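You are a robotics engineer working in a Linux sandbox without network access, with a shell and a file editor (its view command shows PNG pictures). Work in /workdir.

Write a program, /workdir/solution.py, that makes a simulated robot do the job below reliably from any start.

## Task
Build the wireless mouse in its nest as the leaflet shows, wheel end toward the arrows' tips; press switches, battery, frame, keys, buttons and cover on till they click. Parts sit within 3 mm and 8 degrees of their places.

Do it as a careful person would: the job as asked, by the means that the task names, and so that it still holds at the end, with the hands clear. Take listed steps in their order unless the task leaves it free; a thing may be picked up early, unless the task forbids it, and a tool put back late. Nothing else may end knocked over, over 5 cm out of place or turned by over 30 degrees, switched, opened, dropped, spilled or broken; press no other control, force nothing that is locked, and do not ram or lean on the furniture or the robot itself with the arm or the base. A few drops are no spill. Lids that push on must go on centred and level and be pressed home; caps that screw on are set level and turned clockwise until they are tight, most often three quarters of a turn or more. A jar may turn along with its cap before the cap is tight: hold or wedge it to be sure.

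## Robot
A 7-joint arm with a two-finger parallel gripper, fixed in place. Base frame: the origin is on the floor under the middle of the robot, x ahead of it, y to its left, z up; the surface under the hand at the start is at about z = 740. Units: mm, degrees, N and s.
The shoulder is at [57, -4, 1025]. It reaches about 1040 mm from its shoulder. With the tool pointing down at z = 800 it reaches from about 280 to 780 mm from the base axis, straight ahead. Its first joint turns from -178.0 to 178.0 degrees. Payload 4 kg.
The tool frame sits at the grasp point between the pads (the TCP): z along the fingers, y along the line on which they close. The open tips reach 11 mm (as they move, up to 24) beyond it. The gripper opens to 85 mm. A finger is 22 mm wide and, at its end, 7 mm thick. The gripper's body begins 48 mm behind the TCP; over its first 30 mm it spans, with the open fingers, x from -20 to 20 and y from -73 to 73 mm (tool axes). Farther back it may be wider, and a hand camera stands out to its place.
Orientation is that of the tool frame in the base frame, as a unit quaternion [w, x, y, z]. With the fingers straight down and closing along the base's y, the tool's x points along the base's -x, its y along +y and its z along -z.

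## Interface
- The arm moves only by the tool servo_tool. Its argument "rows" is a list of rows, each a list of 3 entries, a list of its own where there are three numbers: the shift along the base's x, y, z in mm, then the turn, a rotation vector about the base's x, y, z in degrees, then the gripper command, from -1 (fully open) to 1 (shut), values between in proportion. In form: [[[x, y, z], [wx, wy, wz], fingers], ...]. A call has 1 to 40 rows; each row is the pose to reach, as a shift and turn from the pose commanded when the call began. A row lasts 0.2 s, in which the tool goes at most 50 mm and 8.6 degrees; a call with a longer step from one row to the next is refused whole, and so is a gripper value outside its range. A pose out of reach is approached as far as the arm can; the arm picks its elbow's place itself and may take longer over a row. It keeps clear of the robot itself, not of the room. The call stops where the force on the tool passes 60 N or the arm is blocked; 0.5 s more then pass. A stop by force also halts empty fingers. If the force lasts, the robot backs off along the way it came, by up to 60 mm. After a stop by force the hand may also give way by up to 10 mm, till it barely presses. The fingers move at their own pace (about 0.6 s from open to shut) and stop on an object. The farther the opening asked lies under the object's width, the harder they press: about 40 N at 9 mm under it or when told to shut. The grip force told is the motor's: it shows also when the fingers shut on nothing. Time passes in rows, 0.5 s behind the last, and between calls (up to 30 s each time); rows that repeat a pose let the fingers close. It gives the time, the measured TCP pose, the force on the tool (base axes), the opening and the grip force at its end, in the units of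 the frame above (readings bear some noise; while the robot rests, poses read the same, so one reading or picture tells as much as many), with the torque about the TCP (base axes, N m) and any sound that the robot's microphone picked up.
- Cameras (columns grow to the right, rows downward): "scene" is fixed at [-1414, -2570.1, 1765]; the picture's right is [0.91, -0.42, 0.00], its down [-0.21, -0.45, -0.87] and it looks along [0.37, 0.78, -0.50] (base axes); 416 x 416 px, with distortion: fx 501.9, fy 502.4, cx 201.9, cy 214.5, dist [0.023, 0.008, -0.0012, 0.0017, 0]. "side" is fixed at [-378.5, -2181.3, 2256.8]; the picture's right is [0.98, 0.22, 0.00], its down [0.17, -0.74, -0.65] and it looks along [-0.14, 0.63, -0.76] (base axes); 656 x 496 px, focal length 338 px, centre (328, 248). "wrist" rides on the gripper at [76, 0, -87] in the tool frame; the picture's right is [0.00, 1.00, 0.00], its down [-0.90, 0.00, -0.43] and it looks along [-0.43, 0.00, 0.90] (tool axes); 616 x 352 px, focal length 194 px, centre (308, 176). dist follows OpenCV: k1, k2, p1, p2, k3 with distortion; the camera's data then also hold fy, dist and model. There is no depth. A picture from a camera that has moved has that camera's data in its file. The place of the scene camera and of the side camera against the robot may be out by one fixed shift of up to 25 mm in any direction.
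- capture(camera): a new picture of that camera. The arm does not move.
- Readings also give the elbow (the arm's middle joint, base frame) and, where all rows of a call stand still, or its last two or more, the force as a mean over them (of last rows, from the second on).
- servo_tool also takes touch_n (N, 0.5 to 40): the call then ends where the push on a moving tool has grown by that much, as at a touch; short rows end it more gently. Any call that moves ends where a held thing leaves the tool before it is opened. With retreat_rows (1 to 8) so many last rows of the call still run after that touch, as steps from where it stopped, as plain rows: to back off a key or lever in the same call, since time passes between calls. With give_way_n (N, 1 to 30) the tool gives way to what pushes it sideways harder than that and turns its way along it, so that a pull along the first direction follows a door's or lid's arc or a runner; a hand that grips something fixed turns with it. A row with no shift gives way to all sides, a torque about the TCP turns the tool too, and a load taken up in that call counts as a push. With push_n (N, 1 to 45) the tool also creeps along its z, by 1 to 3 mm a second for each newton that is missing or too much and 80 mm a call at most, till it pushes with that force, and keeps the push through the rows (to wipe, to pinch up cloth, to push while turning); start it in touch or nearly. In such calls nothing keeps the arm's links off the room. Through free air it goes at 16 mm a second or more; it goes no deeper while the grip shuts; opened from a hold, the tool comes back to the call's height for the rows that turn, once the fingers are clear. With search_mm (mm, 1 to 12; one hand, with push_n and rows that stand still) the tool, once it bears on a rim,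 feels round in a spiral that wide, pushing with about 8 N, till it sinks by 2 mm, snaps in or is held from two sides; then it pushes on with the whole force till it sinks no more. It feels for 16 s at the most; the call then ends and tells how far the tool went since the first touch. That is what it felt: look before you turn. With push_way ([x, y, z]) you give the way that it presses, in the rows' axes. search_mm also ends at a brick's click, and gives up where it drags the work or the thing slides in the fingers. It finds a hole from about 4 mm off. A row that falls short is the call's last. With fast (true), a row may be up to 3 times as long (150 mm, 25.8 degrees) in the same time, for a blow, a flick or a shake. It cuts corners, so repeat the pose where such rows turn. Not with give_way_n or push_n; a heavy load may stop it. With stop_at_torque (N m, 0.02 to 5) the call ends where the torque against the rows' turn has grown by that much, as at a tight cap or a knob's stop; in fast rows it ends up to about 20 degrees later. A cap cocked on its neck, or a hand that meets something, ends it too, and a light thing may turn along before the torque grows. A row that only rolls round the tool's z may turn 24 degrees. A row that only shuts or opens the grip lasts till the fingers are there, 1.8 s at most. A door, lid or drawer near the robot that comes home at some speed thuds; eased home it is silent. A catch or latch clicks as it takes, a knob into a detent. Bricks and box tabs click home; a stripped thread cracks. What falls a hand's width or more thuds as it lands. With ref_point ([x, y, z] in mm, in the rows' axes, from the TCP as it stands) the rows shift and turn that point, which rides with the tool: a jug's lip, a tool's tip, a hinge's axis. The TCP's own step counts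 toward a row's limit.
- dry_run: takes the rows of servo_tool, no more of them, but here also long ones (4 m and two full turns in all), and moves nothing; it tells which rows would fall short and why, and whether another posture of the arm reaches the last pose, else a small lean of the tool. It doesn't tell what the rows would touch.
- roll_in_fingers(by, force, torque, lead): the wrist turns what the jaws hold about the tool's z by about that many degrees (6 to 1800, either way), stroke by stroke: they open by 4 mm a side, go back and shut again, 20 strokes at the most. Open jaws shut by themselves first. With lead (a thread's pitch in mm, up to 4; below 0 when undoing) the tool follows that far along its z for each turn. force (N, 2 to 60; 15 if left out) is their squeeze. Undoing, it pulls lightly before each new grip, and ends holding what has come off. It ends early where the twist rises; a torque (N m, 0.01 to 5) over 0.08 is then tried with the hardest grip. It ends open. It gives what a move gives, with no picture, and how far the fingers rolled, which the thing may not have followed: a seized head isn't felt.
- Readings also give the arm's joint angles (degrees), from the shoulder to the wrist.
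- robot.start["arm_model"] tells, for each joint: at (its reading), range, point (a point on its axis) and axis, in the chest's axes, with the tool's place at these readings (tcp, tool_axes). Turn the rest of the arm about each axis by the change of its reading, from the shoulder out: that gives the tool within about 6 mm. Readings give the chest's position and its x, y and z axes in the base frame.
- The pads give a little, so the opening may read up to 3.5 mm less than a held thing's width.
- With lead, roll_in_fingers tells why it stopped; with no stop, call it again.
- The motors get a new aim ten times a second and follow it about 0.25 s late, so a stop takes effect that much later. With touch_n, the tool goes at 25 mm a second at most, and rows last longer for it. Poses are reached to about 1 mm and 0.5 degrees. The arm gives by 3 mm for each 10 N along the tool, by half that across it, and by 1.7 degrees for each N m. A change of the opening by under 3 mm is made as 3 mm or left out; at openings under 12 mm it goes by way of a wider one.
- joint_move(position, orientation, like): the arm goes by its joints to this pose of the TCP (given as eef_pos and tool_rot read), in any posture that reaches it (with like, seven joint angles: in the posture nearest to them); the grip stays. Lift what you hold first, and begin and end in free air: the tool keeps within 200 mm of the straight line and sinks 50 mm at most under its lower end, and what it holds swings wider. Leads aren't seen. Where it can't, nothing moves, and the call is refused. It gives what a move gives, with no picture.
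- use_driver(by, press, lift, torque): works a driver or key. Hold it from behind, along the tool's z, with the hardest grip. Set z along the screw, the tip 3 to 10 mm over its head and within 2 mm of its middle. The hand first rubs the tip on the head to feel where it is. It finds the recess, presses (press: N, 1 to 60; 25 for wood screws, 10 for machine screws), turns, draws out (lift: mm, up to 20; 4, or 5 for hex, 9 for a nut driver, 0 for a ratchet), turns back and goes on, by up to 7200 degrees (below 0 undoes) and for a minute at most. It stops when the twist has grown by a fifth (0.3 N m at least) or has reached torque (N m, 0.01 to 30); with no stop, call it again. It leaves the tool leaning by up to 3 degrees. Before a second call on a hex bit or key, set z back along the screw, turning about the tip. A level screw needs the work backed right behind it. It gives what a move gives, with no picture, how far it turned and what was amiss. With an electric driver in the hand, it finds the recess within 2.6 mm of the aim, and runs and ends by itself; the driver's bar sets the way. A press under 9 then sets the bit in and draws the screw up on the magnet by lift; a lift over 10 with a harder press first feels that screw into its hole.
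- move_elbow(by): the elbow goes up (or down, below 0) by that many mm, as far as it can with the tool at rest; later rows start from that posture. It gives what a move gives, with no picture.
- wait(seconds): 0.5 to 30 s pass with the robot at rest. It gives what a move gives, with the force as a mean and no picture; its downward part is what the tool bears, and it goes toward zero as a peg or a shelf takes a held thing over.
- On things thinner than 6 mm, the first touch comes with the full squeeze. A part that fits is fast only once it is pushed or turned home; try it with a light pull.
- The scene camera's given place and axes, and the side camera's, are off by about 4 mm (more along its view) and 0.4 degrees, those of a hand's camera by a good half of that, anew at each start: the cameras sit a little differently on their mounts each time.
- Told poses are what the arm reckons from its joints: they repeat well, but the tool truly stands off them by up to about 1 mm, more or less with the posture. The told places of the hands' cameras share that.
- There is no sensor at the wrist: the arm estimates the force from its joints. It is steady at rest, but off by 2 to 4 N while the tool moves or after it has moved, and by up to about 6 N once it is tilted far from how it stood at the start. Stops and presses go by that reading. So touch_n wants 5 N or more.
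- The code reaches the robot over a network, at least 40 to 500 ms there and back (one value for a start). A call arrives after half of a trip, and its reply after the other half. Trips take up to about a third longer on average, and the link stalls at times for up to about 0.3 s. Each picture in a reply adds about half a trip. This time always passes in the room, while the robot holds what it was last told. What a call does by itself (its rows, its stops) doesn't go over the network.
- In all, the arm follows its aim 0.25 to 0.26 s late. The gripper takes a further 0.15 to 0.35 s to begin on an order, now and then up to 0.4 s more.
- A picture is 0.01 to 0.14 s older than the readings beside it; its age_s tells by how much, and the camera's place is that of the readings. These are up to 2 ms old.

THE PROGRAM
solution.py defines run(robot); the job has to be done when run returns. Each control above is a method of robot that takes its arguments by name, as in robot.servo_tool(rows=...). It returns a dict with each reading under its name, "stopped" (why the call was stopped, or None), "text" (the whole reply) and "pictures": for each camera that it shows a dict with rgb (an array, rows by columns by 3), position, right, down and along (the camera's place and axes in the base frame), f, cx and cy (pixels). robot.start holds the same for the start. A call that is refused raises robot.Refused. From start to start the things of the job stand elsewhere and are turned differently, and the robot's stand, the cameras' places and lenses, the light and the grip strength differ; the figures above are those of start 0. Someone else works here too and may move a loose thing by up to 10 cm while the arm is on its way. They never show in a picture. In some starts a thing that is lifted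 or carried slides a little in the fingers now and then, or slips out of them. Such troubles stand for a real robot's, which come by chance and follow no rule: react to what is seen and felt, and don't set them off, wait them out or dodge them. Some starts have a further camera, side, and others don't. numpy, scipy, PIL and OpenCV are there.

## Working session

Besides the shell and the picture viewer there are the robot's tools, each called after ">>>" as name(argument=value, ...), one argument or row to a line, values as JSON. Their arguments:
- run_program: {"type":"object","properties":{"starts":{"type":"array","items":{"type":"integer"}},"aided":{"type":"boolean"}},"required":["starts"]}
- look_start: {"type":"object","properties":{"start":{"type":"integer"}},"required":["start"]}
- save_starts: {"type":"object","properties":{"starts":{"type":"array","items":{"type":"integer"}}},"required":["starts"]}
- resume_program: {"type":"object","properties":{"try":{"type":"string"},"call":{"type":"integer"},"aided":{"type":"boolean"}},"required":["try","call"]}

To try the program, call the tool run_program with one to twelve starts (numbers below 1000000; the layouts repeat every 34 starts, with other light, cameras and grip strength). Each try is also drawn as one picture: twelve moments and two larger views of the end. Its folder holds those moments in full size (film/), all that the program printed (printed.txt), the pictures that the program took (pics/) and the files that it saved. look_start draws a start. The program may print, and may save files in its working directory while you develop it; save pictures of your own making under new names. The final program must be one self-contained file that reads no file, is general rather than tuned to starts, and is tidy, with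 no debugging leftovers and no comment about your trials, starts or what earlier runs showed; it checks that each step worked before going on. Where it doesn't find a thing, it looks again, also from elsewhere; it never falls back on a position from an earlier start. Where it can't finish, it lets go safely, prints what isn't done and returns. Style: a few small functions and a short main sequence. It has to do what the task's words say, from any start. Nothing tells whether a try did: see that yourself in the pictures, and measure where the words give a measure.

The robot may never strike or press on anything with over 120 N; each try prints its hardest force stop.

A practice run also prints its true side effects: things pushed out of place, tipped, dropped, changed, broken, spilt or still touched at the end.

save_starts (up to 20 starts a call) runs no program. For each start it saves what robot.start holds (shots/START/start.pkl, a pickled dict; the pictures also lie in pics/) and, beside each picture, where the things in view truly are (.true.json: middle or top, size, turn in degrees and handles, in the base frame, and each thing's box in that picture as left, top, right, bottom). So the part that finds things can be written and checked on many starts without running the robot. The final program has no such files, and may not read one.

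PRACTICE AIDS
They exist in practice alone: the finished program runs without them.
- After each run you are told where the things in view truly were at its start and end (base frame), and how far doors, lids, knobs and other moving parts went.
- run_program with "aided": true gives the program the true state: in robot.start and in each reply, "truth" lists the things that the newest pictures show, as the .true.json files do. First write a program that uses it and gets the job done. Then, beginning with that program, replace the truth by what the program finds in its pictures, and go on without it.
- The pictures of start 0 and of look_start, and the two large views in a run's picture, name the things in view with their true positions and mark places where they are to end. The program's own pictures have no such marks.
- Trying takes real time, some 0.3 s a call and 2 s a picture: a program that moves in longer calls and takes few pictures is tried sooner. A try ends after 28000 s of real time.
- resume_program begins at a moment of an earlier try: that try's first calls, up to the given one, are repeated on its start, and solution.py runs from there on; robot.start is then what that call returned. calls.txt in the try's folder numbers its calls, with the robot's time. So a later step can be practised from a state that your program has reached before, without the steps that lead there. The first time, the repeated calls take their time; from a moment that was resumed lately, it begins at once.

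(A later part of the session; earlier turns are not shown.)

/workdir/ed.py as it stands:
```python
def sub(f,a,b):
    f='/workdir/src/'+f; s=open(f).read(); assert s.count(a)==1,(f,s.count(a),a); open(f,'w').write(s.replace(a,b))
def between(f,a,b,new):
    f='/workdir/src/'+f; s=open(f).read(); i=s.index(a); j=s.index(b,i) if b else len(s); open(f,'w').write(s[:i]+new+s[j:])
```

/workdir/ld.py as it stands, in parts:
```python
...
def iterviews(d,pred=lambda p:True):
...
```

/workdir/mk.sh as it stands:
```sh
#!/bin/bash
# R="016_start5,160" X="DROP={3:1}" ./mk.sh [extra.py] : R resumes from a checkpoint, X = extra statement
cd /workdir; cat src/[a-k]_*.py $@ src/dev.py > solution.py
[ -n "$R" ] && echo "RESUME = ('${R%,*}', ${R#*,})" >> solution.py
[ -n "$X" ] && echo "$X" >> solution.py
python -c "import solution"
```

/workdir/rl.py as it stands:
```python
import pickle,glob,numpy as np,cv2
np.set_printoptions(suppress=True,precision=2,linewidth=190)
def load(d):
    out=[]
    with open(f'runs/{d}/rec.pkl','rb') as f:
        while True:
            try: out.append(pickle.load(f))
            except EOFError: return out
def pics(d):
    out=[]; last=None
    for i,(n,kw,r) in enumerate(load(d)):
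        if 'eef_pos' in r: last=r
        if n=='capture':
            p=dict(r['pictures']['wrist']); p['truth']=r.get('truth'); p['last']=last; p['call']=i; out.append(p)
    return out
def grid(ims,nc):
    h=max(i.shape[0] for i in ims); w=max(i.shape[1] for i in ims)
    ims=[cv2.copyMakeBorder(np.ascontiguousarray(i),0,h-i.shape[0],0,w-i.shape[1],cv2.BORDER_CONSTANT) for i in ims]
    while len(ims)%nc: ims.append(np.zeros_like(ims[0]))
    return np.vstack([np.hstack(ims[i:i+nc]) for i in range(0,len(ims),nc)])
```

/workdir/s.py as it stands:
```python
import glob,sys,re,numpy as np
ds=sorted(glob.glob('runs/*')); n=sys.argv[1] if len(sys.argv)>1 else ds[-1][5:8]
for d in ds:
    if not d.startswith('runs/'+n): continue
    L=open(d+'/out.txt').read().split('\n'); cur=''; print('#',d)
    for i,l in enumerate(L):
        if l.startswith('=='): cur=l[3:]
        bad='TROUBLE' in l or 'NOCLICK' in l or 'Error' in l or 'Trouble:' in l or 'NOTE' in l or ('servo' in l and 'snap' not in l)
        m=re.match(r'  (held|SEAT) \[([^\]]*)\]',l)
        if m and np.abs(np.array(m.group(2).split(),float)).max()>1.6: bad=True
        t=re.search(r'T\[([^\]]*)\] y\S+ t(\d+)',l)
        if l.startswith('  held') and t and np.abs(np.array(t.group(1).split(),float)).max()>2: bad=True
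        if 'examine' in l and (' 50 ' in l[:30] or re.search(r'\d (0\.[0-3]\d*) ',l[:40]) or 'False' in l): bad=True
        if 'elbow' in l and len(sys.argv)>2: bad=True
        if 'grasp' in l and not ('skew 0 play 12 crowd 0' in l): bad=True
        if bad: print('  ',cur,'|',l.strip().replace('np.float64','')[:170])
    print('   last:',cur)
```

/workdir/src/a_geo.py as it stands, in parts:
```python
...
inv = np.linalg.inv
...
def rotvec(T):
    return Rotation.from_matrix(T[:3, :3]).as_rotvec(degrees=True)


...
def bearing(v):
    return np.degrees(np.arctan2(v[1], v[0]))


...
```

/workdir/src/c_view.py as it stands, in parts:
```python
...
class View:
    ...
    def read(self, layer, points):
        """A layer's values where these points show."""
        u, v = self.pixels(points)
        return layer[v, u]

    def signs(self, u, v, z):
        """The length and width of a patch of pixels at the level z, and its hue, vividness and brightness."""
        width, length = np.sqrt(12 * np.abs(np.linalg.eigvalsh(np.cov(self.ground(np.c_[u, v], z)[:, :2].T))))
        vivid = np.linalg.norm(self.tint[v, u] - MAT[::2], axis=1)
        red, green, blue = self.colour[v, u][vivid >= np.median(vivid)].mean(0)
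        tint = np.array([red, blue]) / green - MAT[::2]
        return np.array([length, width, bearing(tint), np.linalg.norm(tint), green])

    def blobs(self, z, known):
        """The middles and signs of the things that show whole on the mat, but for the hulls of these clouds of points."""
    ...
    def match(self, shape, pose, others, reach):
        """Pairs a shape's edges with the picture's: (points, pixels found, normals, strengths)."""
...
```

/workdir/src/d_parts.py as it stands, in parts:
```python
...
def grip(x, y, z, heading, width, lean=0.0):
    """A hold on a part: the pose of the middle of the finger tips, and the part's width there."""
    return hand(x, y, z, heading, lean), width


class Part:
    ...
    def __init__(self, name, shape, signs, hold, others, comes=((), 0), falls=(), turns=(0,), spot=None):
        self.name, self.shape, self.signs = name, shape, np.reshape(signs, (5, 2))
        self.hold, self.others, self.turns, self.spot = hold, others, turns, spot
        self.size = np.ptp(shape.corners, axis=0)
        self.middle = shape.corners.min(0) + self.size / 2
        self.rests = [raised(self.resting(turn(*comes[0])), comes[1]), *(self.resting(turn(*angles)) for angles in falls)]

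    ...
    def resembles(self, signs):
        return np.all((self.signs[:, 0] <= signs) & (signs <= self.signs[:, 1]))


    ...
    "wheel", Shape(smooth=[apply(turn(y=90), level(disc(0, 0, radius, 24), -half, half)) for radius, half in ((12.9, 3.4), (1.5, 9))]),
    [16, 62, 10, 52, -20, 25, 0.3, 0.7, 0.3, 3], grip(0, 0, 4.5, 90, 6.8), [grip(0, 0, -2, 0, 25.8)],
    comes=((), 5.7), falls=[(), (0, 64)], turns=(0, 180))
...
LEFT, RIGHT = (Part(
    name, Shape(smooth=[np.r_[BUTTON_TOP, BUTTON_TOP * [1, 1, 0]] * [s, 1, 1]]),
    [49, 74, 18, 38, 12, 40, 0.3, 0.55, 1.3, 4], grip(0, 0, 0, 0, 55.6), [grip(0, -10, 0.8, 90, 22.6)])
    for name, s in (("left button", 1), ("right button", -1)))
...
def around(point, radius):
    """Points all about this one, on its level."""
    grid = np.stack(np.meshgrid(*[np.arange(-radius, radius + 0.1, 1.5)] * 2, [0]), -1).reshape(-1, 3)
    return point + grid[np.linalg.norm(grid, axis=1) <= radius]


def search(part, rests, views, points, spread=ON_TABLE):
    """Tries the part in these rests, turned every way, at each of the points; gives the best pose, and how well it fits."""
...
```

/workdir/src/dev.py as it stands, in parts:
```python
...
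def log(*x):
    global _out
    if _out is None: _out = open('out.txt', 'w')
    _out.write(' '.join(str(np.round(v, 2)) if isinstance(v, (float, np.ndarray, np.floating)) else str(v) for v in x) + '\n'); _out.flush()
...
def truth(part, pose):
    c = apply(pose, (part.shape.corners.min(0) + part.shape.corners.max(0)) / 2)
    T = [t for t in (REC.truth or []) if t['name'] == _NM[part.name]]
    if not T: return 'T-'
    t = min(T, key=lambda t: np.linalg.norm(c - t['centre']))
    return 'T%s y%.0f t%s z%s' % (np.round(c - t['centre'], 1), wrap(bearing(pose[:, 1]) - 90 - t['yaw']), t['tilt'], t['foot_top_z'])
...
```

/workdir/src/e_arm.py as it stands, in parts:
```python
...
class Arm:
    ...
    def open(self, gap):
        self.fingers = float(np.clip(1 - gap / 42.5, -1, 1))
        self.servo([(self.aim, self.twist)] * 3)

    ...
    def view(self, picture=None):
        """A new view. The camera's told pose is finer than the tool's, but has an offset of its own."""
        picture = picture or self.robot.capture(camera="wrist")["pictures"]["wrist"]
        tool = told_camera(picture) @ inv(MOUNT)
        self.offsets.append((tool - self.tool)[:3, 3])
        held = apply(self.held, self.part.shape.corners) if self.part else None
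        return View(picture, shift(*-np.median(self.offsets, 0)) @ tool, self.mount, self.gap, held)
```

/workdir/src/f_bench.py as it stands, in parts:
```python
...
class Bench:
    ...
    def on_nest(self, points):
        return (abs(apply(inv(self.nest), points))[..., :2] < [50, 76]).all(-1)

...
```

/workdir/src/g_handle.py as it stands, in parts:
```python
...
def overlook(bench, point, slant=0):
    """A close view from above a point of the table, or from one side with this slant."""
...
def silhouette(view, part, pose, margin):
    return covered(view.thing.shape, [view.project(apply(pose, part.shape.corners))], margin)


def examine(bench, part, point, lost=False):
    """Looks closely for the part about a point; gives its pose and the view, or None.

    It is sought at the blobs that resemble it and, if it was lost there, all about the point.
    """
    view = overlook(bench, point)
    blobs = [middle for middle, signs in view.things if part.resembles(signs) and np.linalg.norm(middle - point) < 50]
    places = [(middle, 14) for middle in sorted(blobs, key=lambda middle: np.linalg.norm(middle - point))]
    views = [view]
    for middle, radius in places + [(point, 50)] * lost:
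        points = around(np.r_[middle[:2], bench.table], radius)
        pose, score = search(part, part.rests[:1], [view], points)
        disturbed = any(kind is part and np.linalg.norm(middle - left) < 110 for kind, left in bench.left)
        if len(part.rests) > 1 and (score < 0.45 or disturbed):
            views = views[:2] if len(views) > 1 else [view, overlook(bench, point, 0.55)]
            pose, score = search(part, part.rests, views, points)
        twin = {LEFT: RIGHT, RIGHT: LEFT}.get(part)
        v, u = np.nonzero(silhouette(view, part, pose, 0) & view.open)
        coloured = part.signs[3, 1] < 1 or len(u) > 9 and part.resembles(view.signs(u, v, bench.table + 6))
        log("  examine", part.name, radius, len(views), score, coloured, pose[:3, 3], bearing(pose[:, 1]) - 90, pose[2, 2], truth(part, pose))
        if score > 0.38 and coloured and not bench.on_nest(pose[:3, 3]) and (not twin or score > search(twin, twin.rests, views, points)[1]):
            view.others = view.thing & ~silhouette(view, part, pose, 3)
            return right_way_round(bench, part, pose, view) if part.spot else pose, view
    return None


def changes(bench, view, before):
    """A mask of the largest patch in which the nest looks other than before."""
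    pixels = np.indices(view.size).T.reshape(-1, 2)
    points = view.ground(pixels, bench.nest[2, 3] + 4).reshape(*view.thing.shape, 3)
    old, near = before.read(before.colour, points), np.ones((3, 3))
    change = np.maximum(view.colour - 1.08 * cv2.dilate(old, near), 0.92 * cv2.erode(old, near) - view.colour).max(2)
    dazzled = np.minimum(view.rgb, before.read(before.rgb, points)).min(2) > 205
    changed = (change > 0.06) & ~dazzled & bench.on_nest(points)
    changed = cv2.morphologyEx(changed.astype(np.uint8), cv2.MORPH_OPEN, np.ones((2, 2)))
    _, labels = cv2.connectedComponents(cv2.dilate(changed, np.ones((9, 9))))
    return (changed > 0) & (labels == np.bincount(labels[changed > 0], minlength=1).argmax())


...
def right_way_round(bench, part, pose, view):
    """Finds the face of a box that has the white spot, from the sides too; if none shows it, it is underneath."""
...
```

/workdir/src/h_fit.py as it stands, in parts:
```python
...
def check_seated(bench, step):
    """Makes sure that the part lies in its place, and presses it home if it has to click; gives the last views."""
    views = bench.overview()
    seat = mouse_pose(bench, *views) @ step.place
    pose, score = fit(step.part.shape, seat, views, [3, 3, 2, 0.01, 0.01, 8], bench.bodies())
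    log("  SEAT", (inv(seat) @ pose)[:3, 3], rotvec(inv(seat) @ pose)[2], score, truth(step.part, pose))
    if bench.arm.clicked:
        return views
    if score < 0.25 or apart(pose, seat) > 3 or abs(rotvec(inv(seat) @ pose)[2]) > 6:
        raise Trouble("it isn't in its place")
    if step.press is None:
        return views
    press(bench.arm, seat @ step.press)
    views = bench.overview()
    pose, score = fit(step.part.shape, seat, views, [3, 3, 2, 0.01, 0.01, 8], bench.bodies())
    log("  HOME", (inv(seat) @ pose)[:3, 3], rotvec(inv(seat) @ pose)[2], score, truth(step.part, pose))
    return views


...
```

View /workdir/v/b.png

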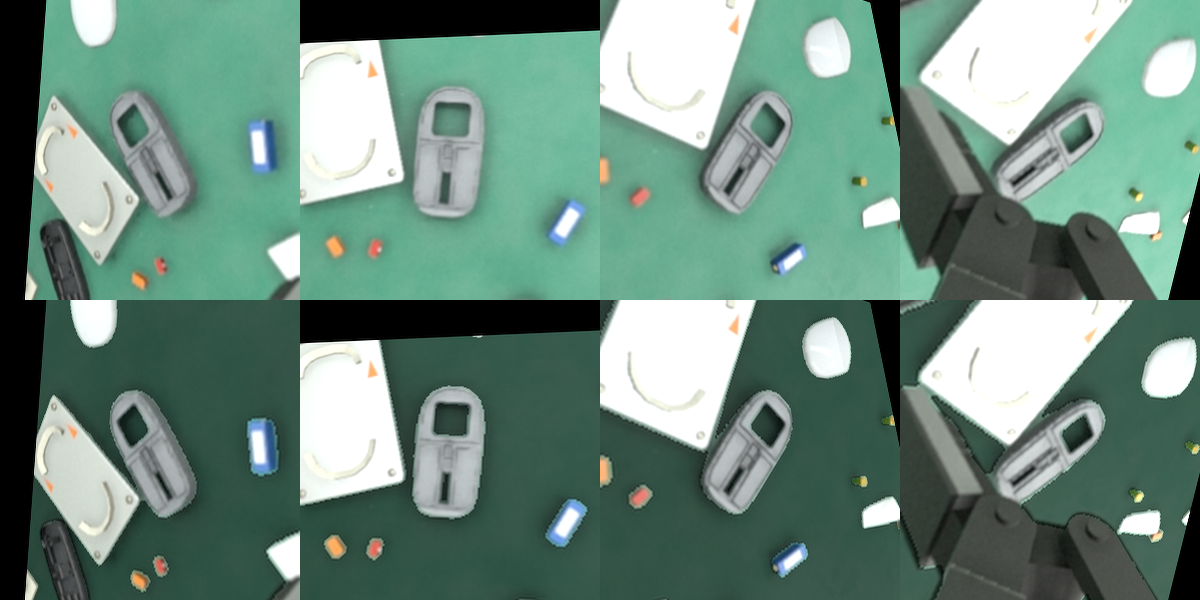

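View /workdir/v/a.png

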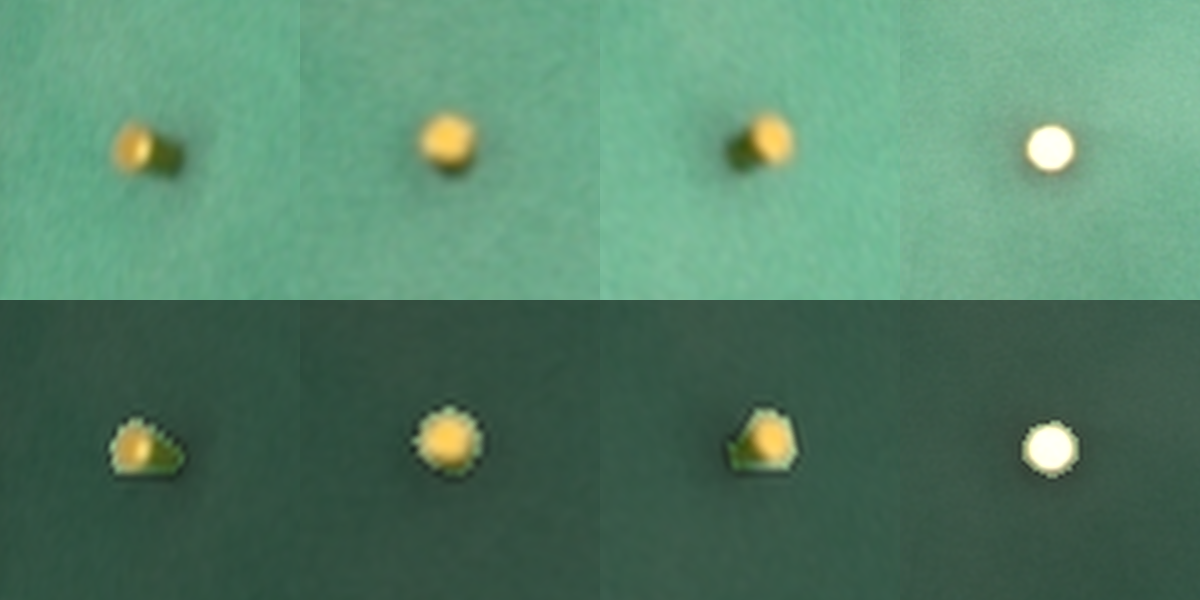

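```bash
cd /workdir && cat > t4.py <<'E'
import glob,re,collections,numpy as np,sys
S=collections.defaultdict(list)
for f in glob.glob('runs/0*/out.txt'):
    if int(f[5:8])<int(sys.argv[1]): continue
    for l in open(f):
        m=re.match(r'  examine (\D+) (\d+) (\d) ([\d.]+) (\w+) .*T(-|\[([^\]]*)\])',l)
        if m:
            ok=m.group(7) and np.abs(np.array(m.group(7).split(),float)[:2]).max()<4
            S[m.group(1),bool(ok),m.group(5)].append(float(m.group(4)))
for k in sorted(S): v=sorted(S[k]); print(k,len(v),v[:5] if k[1] else v[::-1][:8],np.median(v))
for tag in ('SEAT','HOME'):
  S=collections.defaultdict(list)
  for f in glob.glob('runs/0*/out.txt'):
    if int(f[5:8])<33: continue
    k=-1
    for l in open(f):
        if l.startswith('=='): k+=1; cur=l[3:].split(' call')[0]
        m=re.match(r'  %s \[([^\]]*)\] (\S+) (\S+)'%tag,l)
        if m and not open(f).read().startswith('####'): S[k,cur].append(list(map(float,m.group(1).split()+[m.group(2),m.group(3)])))
  np.set_printoptions(precision=2,suppress=True)
  for k in sorted(S): v=np.array(S[k]); print(tag,k,len(v),v.mean(0),'sd',v.std(0)[:4],'min',v[:,4].min())
E
python t4.py 26; cat > t5.py <<'E'
from ld import *
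R=[]
for d in ['033_start3','033_start6','033_start9','033_start10','033_start12','027_start0','027_start1']:
    for v in iterviews(d,lambda p:p['call']<33):
        for t in v.truth:
            if t['name']=='scroll wheel':
                R+=[s for m,s in v.blobs(746,[]) if np.linalg.norm((m-t['centre'])[:2])<15]
R=np.array(R); print(len(R),R.min(0),R.max(0))
E
python t5.py
```

```text
('battery', True, 'True') 13 [0.54, 0.58, 0.63, 0.66, 0.67] 0.68
('board', True, 'True') 13 [0.41, 0.53, 0.58, 0.59, 0.6] 0.61
('bottom', True, 'True') 12 [0.4, 0.43, 0.46, 0.48, 0.48] 0.53
('cover', True, 'True') 7 [0.85, 0.89, 0.9, 0.92, 0.93] 0.92
('frame', True, 'True') 10 [0.69, 0.69, 0.7, 0.7, 0.71] 0.72
('key', False, 'False') 1 [0.04] 0.04
('key', True, 'True') 55 [0.54, 0.59, 0.6, 0.63, 0.65] 0.71
('left button', False, 'True') 9 [0.57, 0.57, 0.57, 0.56, 0.55, 0.55, 0.54, 0.47] 0.55
('left button', True, 'True') 14 [0.57, 0.61, 0.63, 0.77, 0.8] 0.81
('lens', True, 'True') 15 [0.62, 0.67, 0.68, 0.69, 0.7] 0.7
('right button', True, 'True') 8 [0.79, 0.8, 0.81, 0.9, 0.9] 0.9
('switch', False, 'False') 2 [0.65, 0.55] 0.6000000000000001
('switch', False, 'True') 3 [0.7, 0.47, 0.47] 0.47
('switch', True, 'True') 87 [0.58, 0.61, 0.62, 0.65, 0.67] 0.74
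('weight', False, 'False') 2 [0.53, 0.5] 0.515
('weight', True, 'True') 43 [0.47, 0.49, 0.49, 0.49, 0.49] 0.58
('wheel', False, 'True') 6 [0.31, 0.29, 0.28, 0.25, 0.25, 0.25] 0.265
('wheel', True, 'True') 15 [0.54, 0.54, 0.59, 0.59, 0.6] 0.62
SEAT (0, 'bottom') 6 [-0.11 -0.01  0.77 -0.07  0.58] sd [0.19 0.11 0.14 0.28] min 0.52
SEAT (1, 'lens') 6 [ 0.42  0.47 -0.4   0.46  0.62] sd [0.17 0.21 0.17 0.92] min 0.56
SEAT (2, 'board') 6 [0.11 0.27 0.19 0.33 0.67] sd [0.22 0.24 0.17 0.11] min 0.61
SEAT (3, 'switch') 6 [ 0.35 -0.17  1.    0.86  0.73] sd [0.46 0.03 0.43 0.9 ] min 0.63
SEAT (4, 'switch') 6 [ 0.13 -0.18  0.88 -0.23  0.76] sd [0.41 0.69 0.76 0.34] min 0.7
SEAT (5, 'switch') 6 [ 0.42 -0.24  1.4   1.27  0.78] sd [0.22 0.58 0.48 1.71] min 0.67
SEAT (6, 'wheel') 6 [-0.04  0.41 -0.4   3.98  0.41] sd [0.2  0.24 0.5  0.78] min 0.37
SEAT (7, 'weight') 6 [ 0.02  0.17 -0.23  0.02  0.57] sd [0.31 0.22 0.26 0.96] min 0.52
SEAT (8, 'weight') 6 [ 0.44  0.31 -0.53  0.79  0.48] sd [0.11 0.28 0.34 0.68] min 0.42
SEAT (9, 'weight') 5 [ 0.6   0.47 -0.38 -0.26  0.49] sd [0.17 0.35 0.38 0.61] min 0.45
SEAT (10, 'battery') 5 [0.16 0.6  1.69 0.21 0.75] sd [0.14 0.17 0.29 0.22] min 0.71
SEAT (11, 'frame') 4 [ 0.11  0.37  1.96 -0.15  0.67] sd [0.22 0.43 0.22 0.14] min 0.65
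SEAT (12, 'key') 4 [0.07 0.49 0.32 0.82 0.77] sd [0.2  0.42 0.61 0.41] min 0.71
SEAT (13, 'key') 4 [0.19 0.27 0.7  0.47 0.66] sd [0.09 0.16 0.62 0.92] min 0.61
SEAT (14, 'left button') 4 [0.   0.45 1.69 0.59 0.78] sd [0.21 0.22 0.15 0.34] min 0.76
SEAT (15, 'right button') 4 [ 0.    0.36  1.57 -0.19  0.83] sd [0.37 0.33 0.12 0.71] min 0.75
SEAT (16, 'cover') 4 [0.35 0.17 1.34 0.09 0.61] sd [0.13 0.31 0.18 0.31] min 0.56
HOME (3, 'switch') 6 [ 0.18  0.45 -0.2   1.19  0.78] sd [0.45 0.17 0.33 1.19] min 0.72
HOME (4, 'switch') 6 [ 0.13 -0.09  0.19  0.02  0.75] sd [0.44 0.58 0.25 0.52] min 0.68
HOME (5, 'switch') 6 [ 0.09 -0.04  0.15  1.07  0.84] sd [0.42 0.34 0.42 1.37] min 0.77
HOME (10, 'battery') 5 [-0.28  0.64 -0.34  0.03  0.66] sd [0.61 0.31 1.18 0.23] min 0.58
HOME (11, 'frame') 4 [ 0.18  0.62  0.84 -0.14  0.69] sd [0.14 0.47 0.26 0.13] min 0.65
HOME (12, 'key') 1 [ 0.22  0.78 -0.24  1.52  0.81] sd [0. 0. 0. 0.] min 0.81
HOME (13, 'key') 2 [0.17 0.23 0.33 1.9  0.65] sd [0.02 0.27 0.52 0.72] min 0.59
HOME (14, 'left button') 4 [ 0.03  0.2   0.47 -0.35  0.79] sd [0.27 0.35 0.22 0.31] min 0.74
HOME (15, 'right button') 4 [ 0.2  -0.07  0.41  0.25  0.82] sd [0.38 0.36 0.38 0.6 ] min 0.8
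HOME (16, 'cover') 4 [ 0.18  0.42 -0.19 -0.12  0.63] sd [0.07 0.19 0.2  0.26] min 0.56
37 [45.91 43.69  1.22  0.41  1.  ] [54.39 47.82 12.92  0.53  1.42]
```

```bash
cd /workdir && cat > e1.py <<'E'
from ed import *
between('g_handle.py','def examine(bench','def changes','''def shows_colour(view, part, pose):
    """Whether a brightly coloured part's own colour shows where it would be in this pose."""
    v, u = np.nonzero(silhouette(view, part, pose, 0) & view.open)
    return part.signs[0, 3, 1] < 1 or len(u) > 9 and part.resembles(view.signs(u, v, pose[2, 3] + 6))


def examine(bench, part, point, lost=False):
    """Looks closely for the part about a point of the table; gives its pose and the view, or None.

    It is sought at the blobs that resemble it and, if it was lost there, all about the point.
    A second view is taken if the first leaves a doubt, or if the part may have fallen over.
    """
    views = [view := overlook(bench, point)]
    blobs = [middle for middle, signs in view.things if part.resembles(signs) and np.linalg.norm(middle - point) < 50]
    places = [(middle, 14) for middle in sorted(blobs, key=lambda middle: np.linalg.norm(middle - point))]
    for middle, radius in places + [(point, 50)] if lost else places or [(point, 14)]:
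        points = around(np.r_[middle[:2], bench.table], radius)
        pose, score = search(part, part.rests[:1], [view], points)
        disturbed = part.rests[1:] and any(kind is part and np.linalg.norm(middle - left) < 110 for kind, left in bench.left)
        if score < 0.42 or disturbed or not shows_colour(view, part, pose):
            views = views if views[1:] else [view, overlook(bench, point, 0.55)]
            pose, score = search(part, part.rests, views, points)
        twin = {LEFT: RIGHT, RIGHT: LEFT}.get(part)
        least = search(twin, twin.rests, views, points)[1] if twin else 0
        coloured = any(shows_colour(each, part, pose) for each in views)
        log("  examine", part.name, radius, len(views), score, coloured, pose[:3, 3], bearing(pose[:, 1]) - 90, pose[2, 2], truth(part, pose))
        if score > max(least, 0.31 if blobs and radius < 50 else 0.38) and coloured and not bench.on_nest(pose[:3, 3]):
            view.others = view.thing & ~silhouette(view, part, pose, 3)
            return right_way_round(bench, part, pose, view) if part.spot else pose, view
    return None


''')
sub('d_parts.py','np.reshape(signs, (5, 2))','np.reshape(signs, (-1, 5, 2))')
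sub('d_parts.py','return np.all((self.signs[:, 0] <= signs) & (signs <= self.signs[:, 1]))','return ((self.signs[..., 0] <= signs) & (signs <= self.signs[..., 1])).all(1).any()')
sub('d_parts.py','[16, 62, 10, 52, -20, 25, 0.3, 0.7, 0.3, 3], grip','[[41, 60, 39, 53, -8, 22, 0.3, 0.65, 0.8, 1.8], [16, 38, 8, 32, -20, 25, 0.3, 0.7, 0.3, 3]],\n    grip')
sub('h_fit.py','abs(rotvec(inv(seat) @ pose)[2]) > 6','abs(rotvec(inv(seat) @ pose)[2]) > 8')
s=open('s.py').read().replace("np.abs(np.array(m.group(2).split(),float)).max()>1.6","np.abs(np.array(m.group(2).split(),float)[:2]).max()>1.6").replace("float)).max()>2: bad","float)).max()>2.8: bad").replace("'skew 0 play 12 crowd 0' in l","'skew 0 play 12 crowd 0.0' in l")
open('s.py','w').write(s)
E
python e1.py; ./mk.sh; grep -A14 "== left button call 621" runs/033_start11/out.txt | cut -c1-170; grep -B12 -A6 "NOCLICK" runs/033_start12/out.txt | cut -c1-170; grep -A12 "== board" runs/033_start12/out.txt | cut -c1-170
```

```text
== left button call 621
  examine left button 14 1 0.8 True [ 649.86 -278.04  739.94] -210.7 1.0 T[-1.3  1.1 -0.2] y0 t0 z[740.0, 756.0]
  grasp skew 0 play 12 crowd 0.0 [651.92 174.55   0.  ] 55.6
  grip t 1199.0 30.4 55.6 [ 2.97 -4.12 12.81] hover 0.88 [ 0.1  -0.02 -0.14]
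  TROUBLE 629 the fingers missed it t 1199.0 in nest [156.51  71.68  22.86]
  changed [np.int64(14), np.int64(12)]
  examine left button 14 1 0.82 True [ 640.6  -296.52  739.94] -214.78 1.0 T[-1.5  1.6 -0.2] y0 t0 z[740.0, 756.0]
  grasp skew 0 play 12 crowd 0.0 [651.76 172.28   0.  ] 55.6
  grip t 1233.7 55.6 55.6 [ 0.08 -0.35  0.02] hover 0.9 [ 0.2  -0.14 -0.33]
  held [-0.23 -0.04 -0.  ] [ 0.01 -0.07  0.22] 0.78 slid [-0.26 -0.   -0.12] -1.14 0.81 T[-1.   1.6 -0.6] y0 t0 z[762.0, 778.0]
  held [ 0.01  0.02 -0.  ] [ 0.03 -0.07  0.02] 0.81 slid [-0.1   0.06 -0.02] -1.37 0.85 T[-1.1  0.5 -0.1] y-1 t0 z[793.0, 809.0]
  base [0.03 0.27 0.  ] -0.05 0.6
  DEPTH [-0.19  0.47  3.63]
  base [-0.09 -0.    0.  ] -0.08 0.59
  SEAT [0.05 0.08 1.58] 0.47 0.77 T[-1.4  0.5 -0.1] y0 t0 z[771.0, 787.0]
  grip t 604.9 12.8 12.6 [ 0.06  0.44 -0.76] hover 0.78 [0.12 0.12 0.14]
  spot [412.  520.  740.1] 0 68
  examine switch 14 2 0.61 True [411.78 518.9  740.1 ] -121.12 1.0 T[-0.2 -0.1 -0.4] y3 t0 z[740.0, 747.0]
  white [0.89 0.  ]
  grasp skew 0 play 12 crowd 0.0 [626.82   3.02  -0.  ] 12.6
  grip t 653.9 12.8 12.6 [-0.01  0.32 -0.03] hover 0.81 [0.1  0.04 0.07]
  held [-0.78  0.14 -0.  ] [0.01 0.01 0.24] 0.73 slid [-0.5   0.12  0.07] 3.81 0.71 T[-0.8 -0.7 -0.4] y-180 t0 z[763.0, 770.0]
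  held [0.22 0.05 0.  ] [ 0.01  0.01 -0.1 ] 0.56 slid [0.16 0.03 0.92] 8.16 0.59 T[-0.7 -0.  -1.4] y-180 t0 z[784.0, 792.0]
  base [0.5  0.01 0.  ] 0.15 0.56
  DEPTH [0.2  0.73 1.02]
  base [ 0.15 -0.14 -0.  ] 0.01 0.53
  SEAT [ 0.03 -0.67  0.45] 4.25 0.67 T[-1.3 -1.9 -0.5] y-179 t0 z[761.0, 768.0]
  TOP 1.37 [ 1.06 -0.33  1.07] NOCLICK
    servo [32] [0. 0. 0.] stopped in row 27: the force on the tool chan [-0.2, -2.5, 3.6] 0.0 [('heard', 'snap')]
  TOP 1.37 [0.16 0.57 0.17] CLICK
  HOME [-0.56  0.52  0.14] 3.18 0.8 T[0.1 0.4 0.1] y-180 t0 z[760.0, 767.0]
== wheel call 336
  examine wheel 14 1 0.62 True [419.99 662.31 758.7 ] -208.01 1.0 T[-0.   0.3  0.7] y90 t90 z[743.0, 773.0]
  grasp skew 0 play 12 crowd 0.0 [752.01   0.52  10.  ] 6.8
== board call 90
  examine board 14 1 0.65 True [514.47 565.75 750.9 ] -78.05 1.0 T[-0.6 -0.3 -0.9] y-0 t0 z[752.0, 761.0]
  grasp skew 0 play 12 crowd 0.0 [726.78 -40.57  10.  ] 10.8
  grip t 185.6 10.9 10.8 [-0.26  0.06  0.34] hover 0.58 [-0.24 -0.32 -0.83]
  spot [492.  472.  740.1] 0 10.0
  examine board 50 2 0.41 True [493.64 474.72 738.91] -41.91 1.0 T[-0.4 -0.4 -0.9] y0 t0 z[740.0, 749.0]
  grasp skew 0 play 12 crowd 0.0 [637.97 -91.01  -0.  ] 13.8
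  grip t 225.6 13.9 13.8 [ 0.11 -0.2   0.  ] hover 0.5 [-0.2   0.24 -0.91]
  held [ 0.04  0.18 -0.01] [-0.02  0.02  0.12] 0.53 slid [-0.05  0.24  0.1 ] -0.18 0.53 T[ 0.2  0.4 -0.2] y1 t0 z[762.0, 772.0]
  held [ 0.11 -0.1  -0.03] [-0.05  0.03  0.19] 0.57 slid [-0.55  0.1   1.04] -5.67 0.44 T[-0.6  0.3  0.4] y0 t0 z[782.0, 792.0]
  base [ 0.13 -0.22  0.  ] 0.08 0.72
  DEPTH [ 0.14  0.51 -0.24]
  base [-0.01 -0.21 -0.  ] 0.06 0.7
```

```bash
cd /workdir && python - <<'E'
from ed import *
sub('d_parts.py','grip(0, 0, 0, 0, 55.6), [grip(0, -10, 0.8, 90, 22.6)]','grip(0, 0, -0.9, 0, 55.6), [grip(0, -10, 0, 90, 22.6)]')
E
./mk.sh; cp -r src bak/src_034
```

```text
(no output)
```

>>> run_program(
  starts=[13,14,15,16,17,18,19,20],
  aided=true,
)

```text
start 13: the program ran to its end; ended at 1475 s after 779 calls; force stops 0; side effects: none; picture: runs/034_start13/film.png
truly, at the start (base frame, mm): mouse bottom middle [298.0, 334.0, 749.0], turned -33.0 degrees; sensor lens middle [235.0, 374.0, 746.0], turned -64.0 degrees; mouse board middle [385.0, 490.0, 757.0], turned -79.0 degrees; scroll wheel middle [270.0, 644.0, 758.0], turned 44.0 degrees; battery pack middle [635.0, 318.0, 746.0], turned -54.0 degrees; mouse frame middle [475.0, 229.0, 748.0], turned 29.0 degrees; left mouse button middle [715.0, 284.0, 748.0], turned 105.0 degrees; right mouse button middle [712.0, 203.0, 748.0], turned -134.0 degrees; palm cover middle [446.0, 66.0, 748.0], turned -6.0 degrees; board rest middle [377.0, 488.0, 746.0], turned -79.0 degrees; wheel stand middle [270.0, 645.0, 750.0], turned -46.0 degrees
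truly, at the end (base frame, mm): mouse bottom middle [498.0, 399.0, 759.0], turned -45.0 degrees; scroll wheel middle [522.0, 423.0, 766.0], turned 46.0 degrees; brass weight middle [482.0, 363.0, 759.0], turned -123.0 degrees; brass weight middle [473.0, 373.0, 759.0], turned -137.0 degrees; brass weight middle [463.0, 383.0, 759.0], turned 7.0 degrees; battery pack middle [483.0, 384.0, 759.0], turned -45.0 degrees; mouse frame middle [498.0, 399.0, 766.0], turned -46.0 degrees; speed key middle [500.0, 400.0, 778.0], turned 135.0 degrees; speed key middle [508.0, 408.0, 778.0], turned -45.0 degrees; left mouse button middle [504.0, 428.0, 778.0], turned -46.0 degrees; right mouse button middle [527.0, 404.0, 778.0], turned -45.0 degrees; palm cover middle [476.0, 377.0, 779.0], turned -45.0 degrees; board rest middle [377.0, 488.0, 746.0], turned -79.0 degrees; mouse leaflet middle [700.0, 560.0, 873.0], turned -42.0 degrees

start 14: the program ran to its end; ended at 1958 s after 877 calls; force stops 0; side effects: none; picture: runs/034_start14/film.png
truly, at the start (base frame, mm): mouse bottom middle [564.0, 95.0, 749.0], turned -90.0 degrees; sensor lens middle [547.0, -143.0, 746.0], turned -2.0 degrees; mouse board middle [625.0, 180.0, 757.0], turned -88.0 degrees; brass weight middle [504.0, -123.0, 747.0], turned 159.0 degrees; brass weight middle [589.0, -323.0, 747.0], turned 123.0 degrees; battery pack middle [728.0, 3.0, 746.0], turned 58.0 degrees; mouse frame middle [409.0, 125.0, 748.0], turned 166.0 degrees; left mouse button middle [634.0, -163.0, 748.0], turned -107.0 degrees; right mouse button middle [560.0, -245.0, 748.0], turned -22.0 degrees; palm cover middle [369.0, -79.0, 748.0], turned -105.0 degrees; board rest middle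 [617.0, 180.0, 746.0], turned -88.0 degrees
truly, at the end (base frame, mm): mouse bottom middle [585.0, -20.0, 759.0], turned -90.0 degrees; scroll wheel middle [618.0, -20.0, 766.0], turned 0.0 degrees; brass weight middle [548.0, -20.0, 759.0], turned -119.0 degrees; brass weight middle [548.0, -6.0, 759.0], turned 80.0 degrees; brass weight middle [548.0, -34.0, 759.0], turned 77.0 degrees; battery pack middle [563.0, -20.0, 759.0], turned 90.0 degrees; mouse frame middle [585.0, -20.0, 766.0], turned -90.0 degrees; speed key middle [598.0, -20.0, 778.0], turned 92.0 degrees; speed key middle [587.0, -20.0, 778.0], turned 90.0 degrees; left mouse button middle [609.0, -3.0, 778.0], turned -92.0 degrees; right mouse button middle [609.0, -37.0, 778.0], turned -90.0 degrees; palm cover middle [554.0, -20.0, 779.0], turned -90.0 degrees; board rest middle [617.0, 180.0, 746.0], turned -88.0 degrees; mouse leaflet middle [878.0, -48.0, 873.0], turned -85.0 degrees

start 15: the program ran to its end; ended at 1466 s after 753 calls; force stops 0; side effects: none; picture: runs/034_start15/film.png
truly, at the start (base frame, mm): mouse bottom middle [500.0, 136.0, 749.0], turned -90.0 degrees; sensor lens middle [381.0, 320.0, 746.0], turned 10.0 degrees; mouse board middle [576.0, 261.0, 757.0], turned -55.0 degrees; brass weight middle [479.0, -74.0, 747.0], turned -63.0 degrees; brass weight middle [541.0, -325.0, 747.0], turned 140.0 degrees; brass weight middle [438.0, -240.0, 747.0], turned 102.0 degrees; micro switch middle [416.0, 191.0, 743.0], turned 75.0 degrees; battery pack middle [412.0, -173.0, 746.0], turned -66.0 degrees; mouse frame middle [353.0, 79.0, 748.0], turned -72.0 degrees; speed key middle [462.0, -173.0, 743.0], turned -141.0 degrees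; speed key middle [698.0, -248.0, 743.0], turned -46.0 degrees; left mouse button middle [442.0, -342.0, 748.0], turned 84.0 degrees; right mouse button middle [305.0, -149.0, 748.0], turned 102.0 degrees; palm cover middle [570.0, -120.0, 748.0], turned -162.0 degrees; board rest middle [570.0, 257.0, 746.0], turned -55.0 degrees; wheel stand middle [667.0, 349.0, 750.0], turned -70.0 degrees
truly, at the end (base frame, mm): mouse bottom middle [535.0, 30.0, 759.0], turned -90.0 degrees; scroll wheel middle [568.0, 30.0, 766.0], turned 0.0 degrees; brass weight middle [498.0, 44.0, 759.0], turned -155.0 degrees; brass weight middle [498.0, 16.0, 759.0], turned 78.0 degrees; brass weight middle [498.0, 30.0, 759.0], turned 48.0 degrees; battery pack middle [513.0, 30.0, 759.0], turned -90.0 degrees; mouse frame middle [535.0, 30.0, 766.0], turned -90.0 degrees; speed key middle [548.0, 30.0, 778.0], turned -91.0 degrees; speed key middle [537.0, 30.0, 778.0], turned -89.0 degrees; left mouse button middle [559.0, 47.0, 778.0], turned -91.0 degrees; right mouse button middle [559.0, 13.0, 778.0], turned -90.0 degrees; palm cover middle [504.0, 30.0, 779.0], turned -90.0 degrees; board rest middle [570.0, 257.0, 746.0], turned -55.0 degrees; mouse leaflet middle [787.0, 68.0, 873.0], turned -93.0 degrees

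start 16: the program ran to its end; ended at 1566 s after 815 calls; force stops 0; side effects: none; picture: runs/034_start16/film.png
truly, at the start (base frame, mm): mouse bottom middle [175.0, 562.0, 749.0], turned 43.0 degrees; mouse board middle [395.0, 518.0, 757.0], turned -26.0 degrees; scroll wheel middle [276.0, 448.0, 758.0], turned 79.0 degrees; brass weight middle [595.0, 269.0, 747.0], turned -23.0 degrees; micro switch middle [447.0, 466.0, 743.0], turned -3.0 degrees; micro switch middle [477.0, 404.0, 743.0], turned -33.0 degrees; micro switch middle [415.0, 265.0, 743.0], turned 16.0 degrees; battery pack middle [629.0, 140.0, 746.0], turned 161.0 degrees; mouse frame middle [473.0, 200.0, 748.0], turned 149.0 degrees; speed key middle [504.0, 37.0, 743.0], turned 41.0 degrees; left mouse button middle [692.0, -17.0, 748.0], turned -74.0 degrees; right mouse button middle [529.0, 124.0, 748.0], turned -23.0 degrees; palm cover middle [664.0, 212.0, 748.0], turned -41.0 degrees
truly, at the end (base frame, mm): mouse bottom middle [534.0, 364.0, 759.0], turned -44.0 degrees; scroll wheel middle [557.0, 388.0, 766.0], turned 47.0 degrees; brass weight middle [508.0, 338.0, 759.0], turned 57.0 degrees; brass weight middle [518.0, 328.0, 759.0], turned -39.0 degrees; brass weight middle [498.0, 348.0, 759.0], turned -83.0 degrees; battery pack middle [519.0, 349.0, 759.0], turned 136.0 degrees; mouse frame middle [534.0, 364.0, 766.0], turned -45.0 degrees; speed key middle [535.0, 365.0, 778.0], turned 136.0 degrees; speed key middle [543.0, 374.0, 778.0], turned 135.0 degrees; left mouse button middle [538.0, 393.0, 778.0], turned -46.0 degrees; right mouse button middle [562.0, 369.0, 778.0], turned -44.0 degrees; palm cover middle [512.0, 342.0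, 779.0], turned -45.0 degrees; board rest middle [391.0, 510.0, 746.0], turned -26.0 degrees; mouse leaflet middle [631.0, 586.0, 873.0], turned -51.0 degrees; wheel stand middle [276.0, 448.0, 750.0], turned -11.0 degrees

start 17: the program ran to its end; ended at 405 s after 204 calls; force stops 0; side effects: mouse board is still touched; picture: runs/034_start17/film.png
truly, at the start (base frame, mm): mouse bottom middle [363.0, 245.0, 749.0], turned -105.0 degrees; sensor lens middle [675.0, 197.0, 746.0], turned -78.0 degrees; mouse board middle [631.0, 90.0, 757.0], turned -96.0 degrees; scroll wheel middle [612.0, 262.0, 758.0], turned 17.0 degrees; brass weight middle [487.0, 61.0, 747.0], turned 77.0 degrees; micro switch middle [528.0, 147.0, 743.0], turned -47.0 degrees; battery pack middle [524.0, -103.0, 746.0], turned -58.0 degrees; mouse frame middle [358.0, -7.0, 748.0], turned -130.0 degrees; speed key middle [445.0, -173.0, 743.0], turned -177.0 degrees; left mouse button middle [311.0, -214.0, 748.0], turned -128.0 degrees; right mouse button middle [323.0, -294.0, 748.0], turned 12.0 degrees; palm cover middle [646.0, -205.0, 748.0], turned -20.0 degrees; trackball board middle [544.0, -435.0, 757.0], turned -90.0 degrees; board rest middle [544.0, -435.0, 746.0], turned -90.0 degrees; red ball middle [649.0, -435.0, 765.0], turned -90.0 degrees; board rest middle [623.0, 91.0, 746.0], turned -96.0 degrees
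truly, at the end (base frame, mm): mouse bottom middle [534.0, -20.0, 759.0], turned -90.0 degrees; sensor lens middle [675.0, 197.0, 746.0], turned -78.0 degrees; mouse board middle [630.0, 93.0, 757.0], turned -96.0 degrees; scroll wheel middle [612.0, 262.0, 758.0], turned 17.0 degrees; brass weight middle [523.0, -165.0, 747.0], turned 125.0 degrees; brass weight middle [634.0, -88.0, 747.0], turned -79.0 degrees; micro switch middle [541.0, 82.0, 743.0], turned -151.0 degrees; micro switch middle [595.0, 177.0, 743.0], turned -155.0 degrees; battery pack middle [524.0, -103.0, 746.0], turned -58.0 degrees; mouse frame middle [358.0, -7.0, 748.0], turned -130.0 degrees; speed key middle [445.0, -173.0, 743.0], turned -177.0 degrees; speed key middle [659.0, -44.0, 743.0], turned -69.0 degrees; board rest middle [624.0, 91.0, 746.0], turned -96.0 degrees; wheel stand middle [612.0, 262.0, 750.0], turned -73.0 degrees; mouse leaflet middle [831.0, -46.0, 873.0], turned -82.0 degrees; stock pack middle [945.0, 390.0, 815.0], turned -89.0 degrees
   install(bench, step)
    ~~~~~~~^^^^^^^^^^^^^
  File "solution.py", line 1232, in install
    raise Missing("gave up")
<run_path>.Missing: gave up

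start 18: the program ran to its end; ended at 1235 s after 654 calls; force stops 0; side effects: none; picture: runs/034_start18/film.png
truly, at the start (base frame, mm): mouse bottom middle [581.0, 464.0, 749.0], turned -47.0 degrees; brass weight middle [460.0, 430.0, 747.0], turned 166.0 degrees; brass weight middle [699.0, 203.0, 747.0], turned 79.0 degrees; brass weight middle [697.0, 428.0, 747.0], turned -157.0 degrees; micro switch middle [485.0, 313.0, 743.0], turned 4.0 degrees; mouse frame middle [740.0, 296.0, 748.0], turned -59.0 degrees; speed key middle [570.0, 143.0, 743.0], turned 45.0 degrees; speed key middle [749.0, 437.0, 743.0], turned 155.0 degrees; left mouse button middle [768.0, 70.0, 748.0], turned -61.0 degrees; right mouse button middle [611.0, 112.0, 748.0], turned 41.0 degrees; palm cover middle [771.0, 186.0, 748.0], turned 135.0 degrees
truly, at the end (base frame, mm): mouse bottom middle [604.0, 364.0, 759.0], turned -45.0 degrees; scroll wheel middle [628.0, 388.0, 766.0], turned 44.0 degrees; mouse frame middle [604.0, 364.0, 766.0], turned -45.0 degrees; speed key middle [749.0, 437.0, 743.0], turned 155.0 degrees; left mouse button middle [768.0, 70.0, 748.0], turned -61.0 degrees; palm cover middle [771.0, 186.0, 748.0], turned 135.0 degrees; mouse leaflet middle [822.0, 553.0, 873.0], turned -47.0 degrees; board rest middle [511.0, 571.0, 746.0], turned -34.0 degrees; red ball middle [979.0, 152.0, 765.0], turned -45.0 degrees; trackball board middle [904.0, 77.0, 757.0], turned -45.0 degrees; board rest middle [904.0, 77.0, 746.0], turned -45.0 degrees; stock pack middle [1122.0, 427.0, 815.0], turned -46.0 degrees; stock pack middle [1125.0, 423.0, 765.0], turned -45.0 degrees
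)
    ~~~~^^^^^^^^^^^^^^^^^^^^
  File "solution.py", line 943, in take
    raise Missing("it is out of reach")
<run_path>.Missing: it is out of reach

start 19: the program ran to its end; ended at 1338 s after 713 calls; force stops 0; side effects: none; picture: runs/034_start19/film.png
truly, at the start (base frame, mm): mouse bottom middle [333.0, 535.0, 749.0], turned 125.0 degrees; sensor lens middle [165.0, 549.0, 746.0], turned -170.0 degrees; mouse board middle [334.0, 712.0, 757.0], turned -31.0 degrees; scroll wheel middle [269.0, 631.0, 758.0], turned 66.0 degrees; brass weight middle [517.0, 435.0, 747.0], turned -26.0 degrees; brass weight middle [501.0, 339.0, 747.0], turned -173.0 degrees; brass weight middle [438.0, 389.0, 747.0], turned -148.0 degrees; micro switch middle [436.0, 619.0, 743.0], turned 112.0 degrees; micro switch middle [372.0, 628.0, 743.0], turned -88.0 degrees; micro switch middle [212.0, 392.0, 743.0], turned -26.0 degrees; battery pack middle [503.0, 285.0, 746.0], turned 8.0 degrees; mouse frame middle [612.0, 111.0, 748.0], turned -74.0 degrees; speed key middle [583.0, 257.0, 743.0], turned -9.0 degrees; speed key middle [406.0, 408.0, 743.0], turned -124.0 degrees; left mouse button middle [387.0, 328.0, 748.0], turned 17.0 degrees; right mouse button middle [408.0, 242.0, 748.0], turned -161.0 degrees
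truly, at the end (base frame, mm): mouse bottom middle [463.0, 506.0, 759.0], turned -45.0 degrees; scroll wheel middle [487.0, 529.0, 766.0], turned 44.0 degrees; brass weight middle [427.0, 489.0, 759.0], turned -114.0 degrees; brass weight middle [446.0, 469.0, 759.0], turned 98.0 degrees; brass weight middle [437.0, 479.0, 759.0], turned 125.0 degrees; battery pack middle [448.0, 491.0, 759.0], turned -45.0 degrees; mouse frame middle [463.0, 506.0, 766.0], turned -45.0 degrees; speed key middle [464.0, 507.0, 778.0], turned -45.0 degrees; speed key middle [472.0, 515.0, 778.0], turned 135.0 degrees; left mouse button middle [468.0, 535.0, 778.0], turned -46.0 degrees; right mouse button middle [492.0, 510.0, 778.0], turned -44.0 degrees; palm cover middle [441.0, 484.0, 779.0], turned -45.0 degrees; board rest middle [330.0, 705.0, 746.0], turned -31.0 degrees; wheel stand middle [268.0, 631.0, 750.0], turned -23.0 degrees; mouse leaflet middle [640.0, 643.0, 873.0], turned -41.0 degrees

start 20: the program ran to its end; ended at 1332 s after 734 calls; force stops 0; side effects: none; picture: runs/034_start20/film.png
truly, at the start (base frame, mm): mouse bottom middle [375.0, -191.0, 749.0], turned 126.0 degrees; mouse board middle [550.0, 117.0, 757.0], turned -90.0 degrees; scroll wheel middle [690.0, 110.0, 758.0], turned -2.0 degrees; brass weight middle [453.0, -352.0, 747.0], turned 116.0 degrees; brass weight middle [482.0, -429.0, 747.0], turned -125.0 degrees; brass weight middle [561.0, -243.0, 747.0], turned 169.0 degrees; battery pack middle [380.0, -285.0, 746.0], turned 174.0 degrees; mouse frame middle [665.0, -233.0, 748.0], turned -82.0 degrees; speed key middle [521.0, -522.0, 743.0], turned 141.0 degrees; left mouse button middle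 [675.0, -339.0, 748.0], turned -109.0 degrees; right mouse button middle [488.0, -289.0, 748.0], turned 5.0 degrees; palm cover middle [397.0, -22.0, 748.0], turned -166.0 degrees; board rest middle [542.0, 117.0, 746.0], turned -90.0 degrees; wheel stand middle [691.0, 110.0, 750.0], turned -92.0 degrees
truly, at the end (base frame, mm): mouse bottom middle [585.0, -120.0, 759.0], turned -90.0 degrees; scroll wheel middle [618.0, -120.0, 766.0], turned 1.0 degrees; brass weight middle [548.0, -121.0, 759.0], turned 77.0 degrees; brass weight middle [548.0, -135.0, 759.0], turned -15.0 degrees; brass weight middle [548.0, -106.0, 759.0], turned 119.0 degrees; battery pack middle [563.0, -120.0, 759.0], turned -90.0 degrees; mouse frame middle [585.0, -120.0, 766.0], turned -90.0 degrees; speed key middle [598.0, -120.0, 778.0], turned 90.0 degrees; speed key middle [587.0, -120.0, 778.0], turned 89.0 degrees; left mouse button middle [609.0, -103.0, 778.0], turned -90.0 degrees; right mouse button middle [609.0, -137.0, 778.0], turned -89.0 degrees; palm cover middle [554.0, -120.0, 779.0], turned -90.0 degrees; board rest middle [542.0, 117.0, 746.0], turned -90.0 degrees; wheel stand middle [690.0, 110.0, 750.0], turned -91.0 degrees; mouse leaflet middle [880.0, -134.0, 873.0], turned -93.0 degrees
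```

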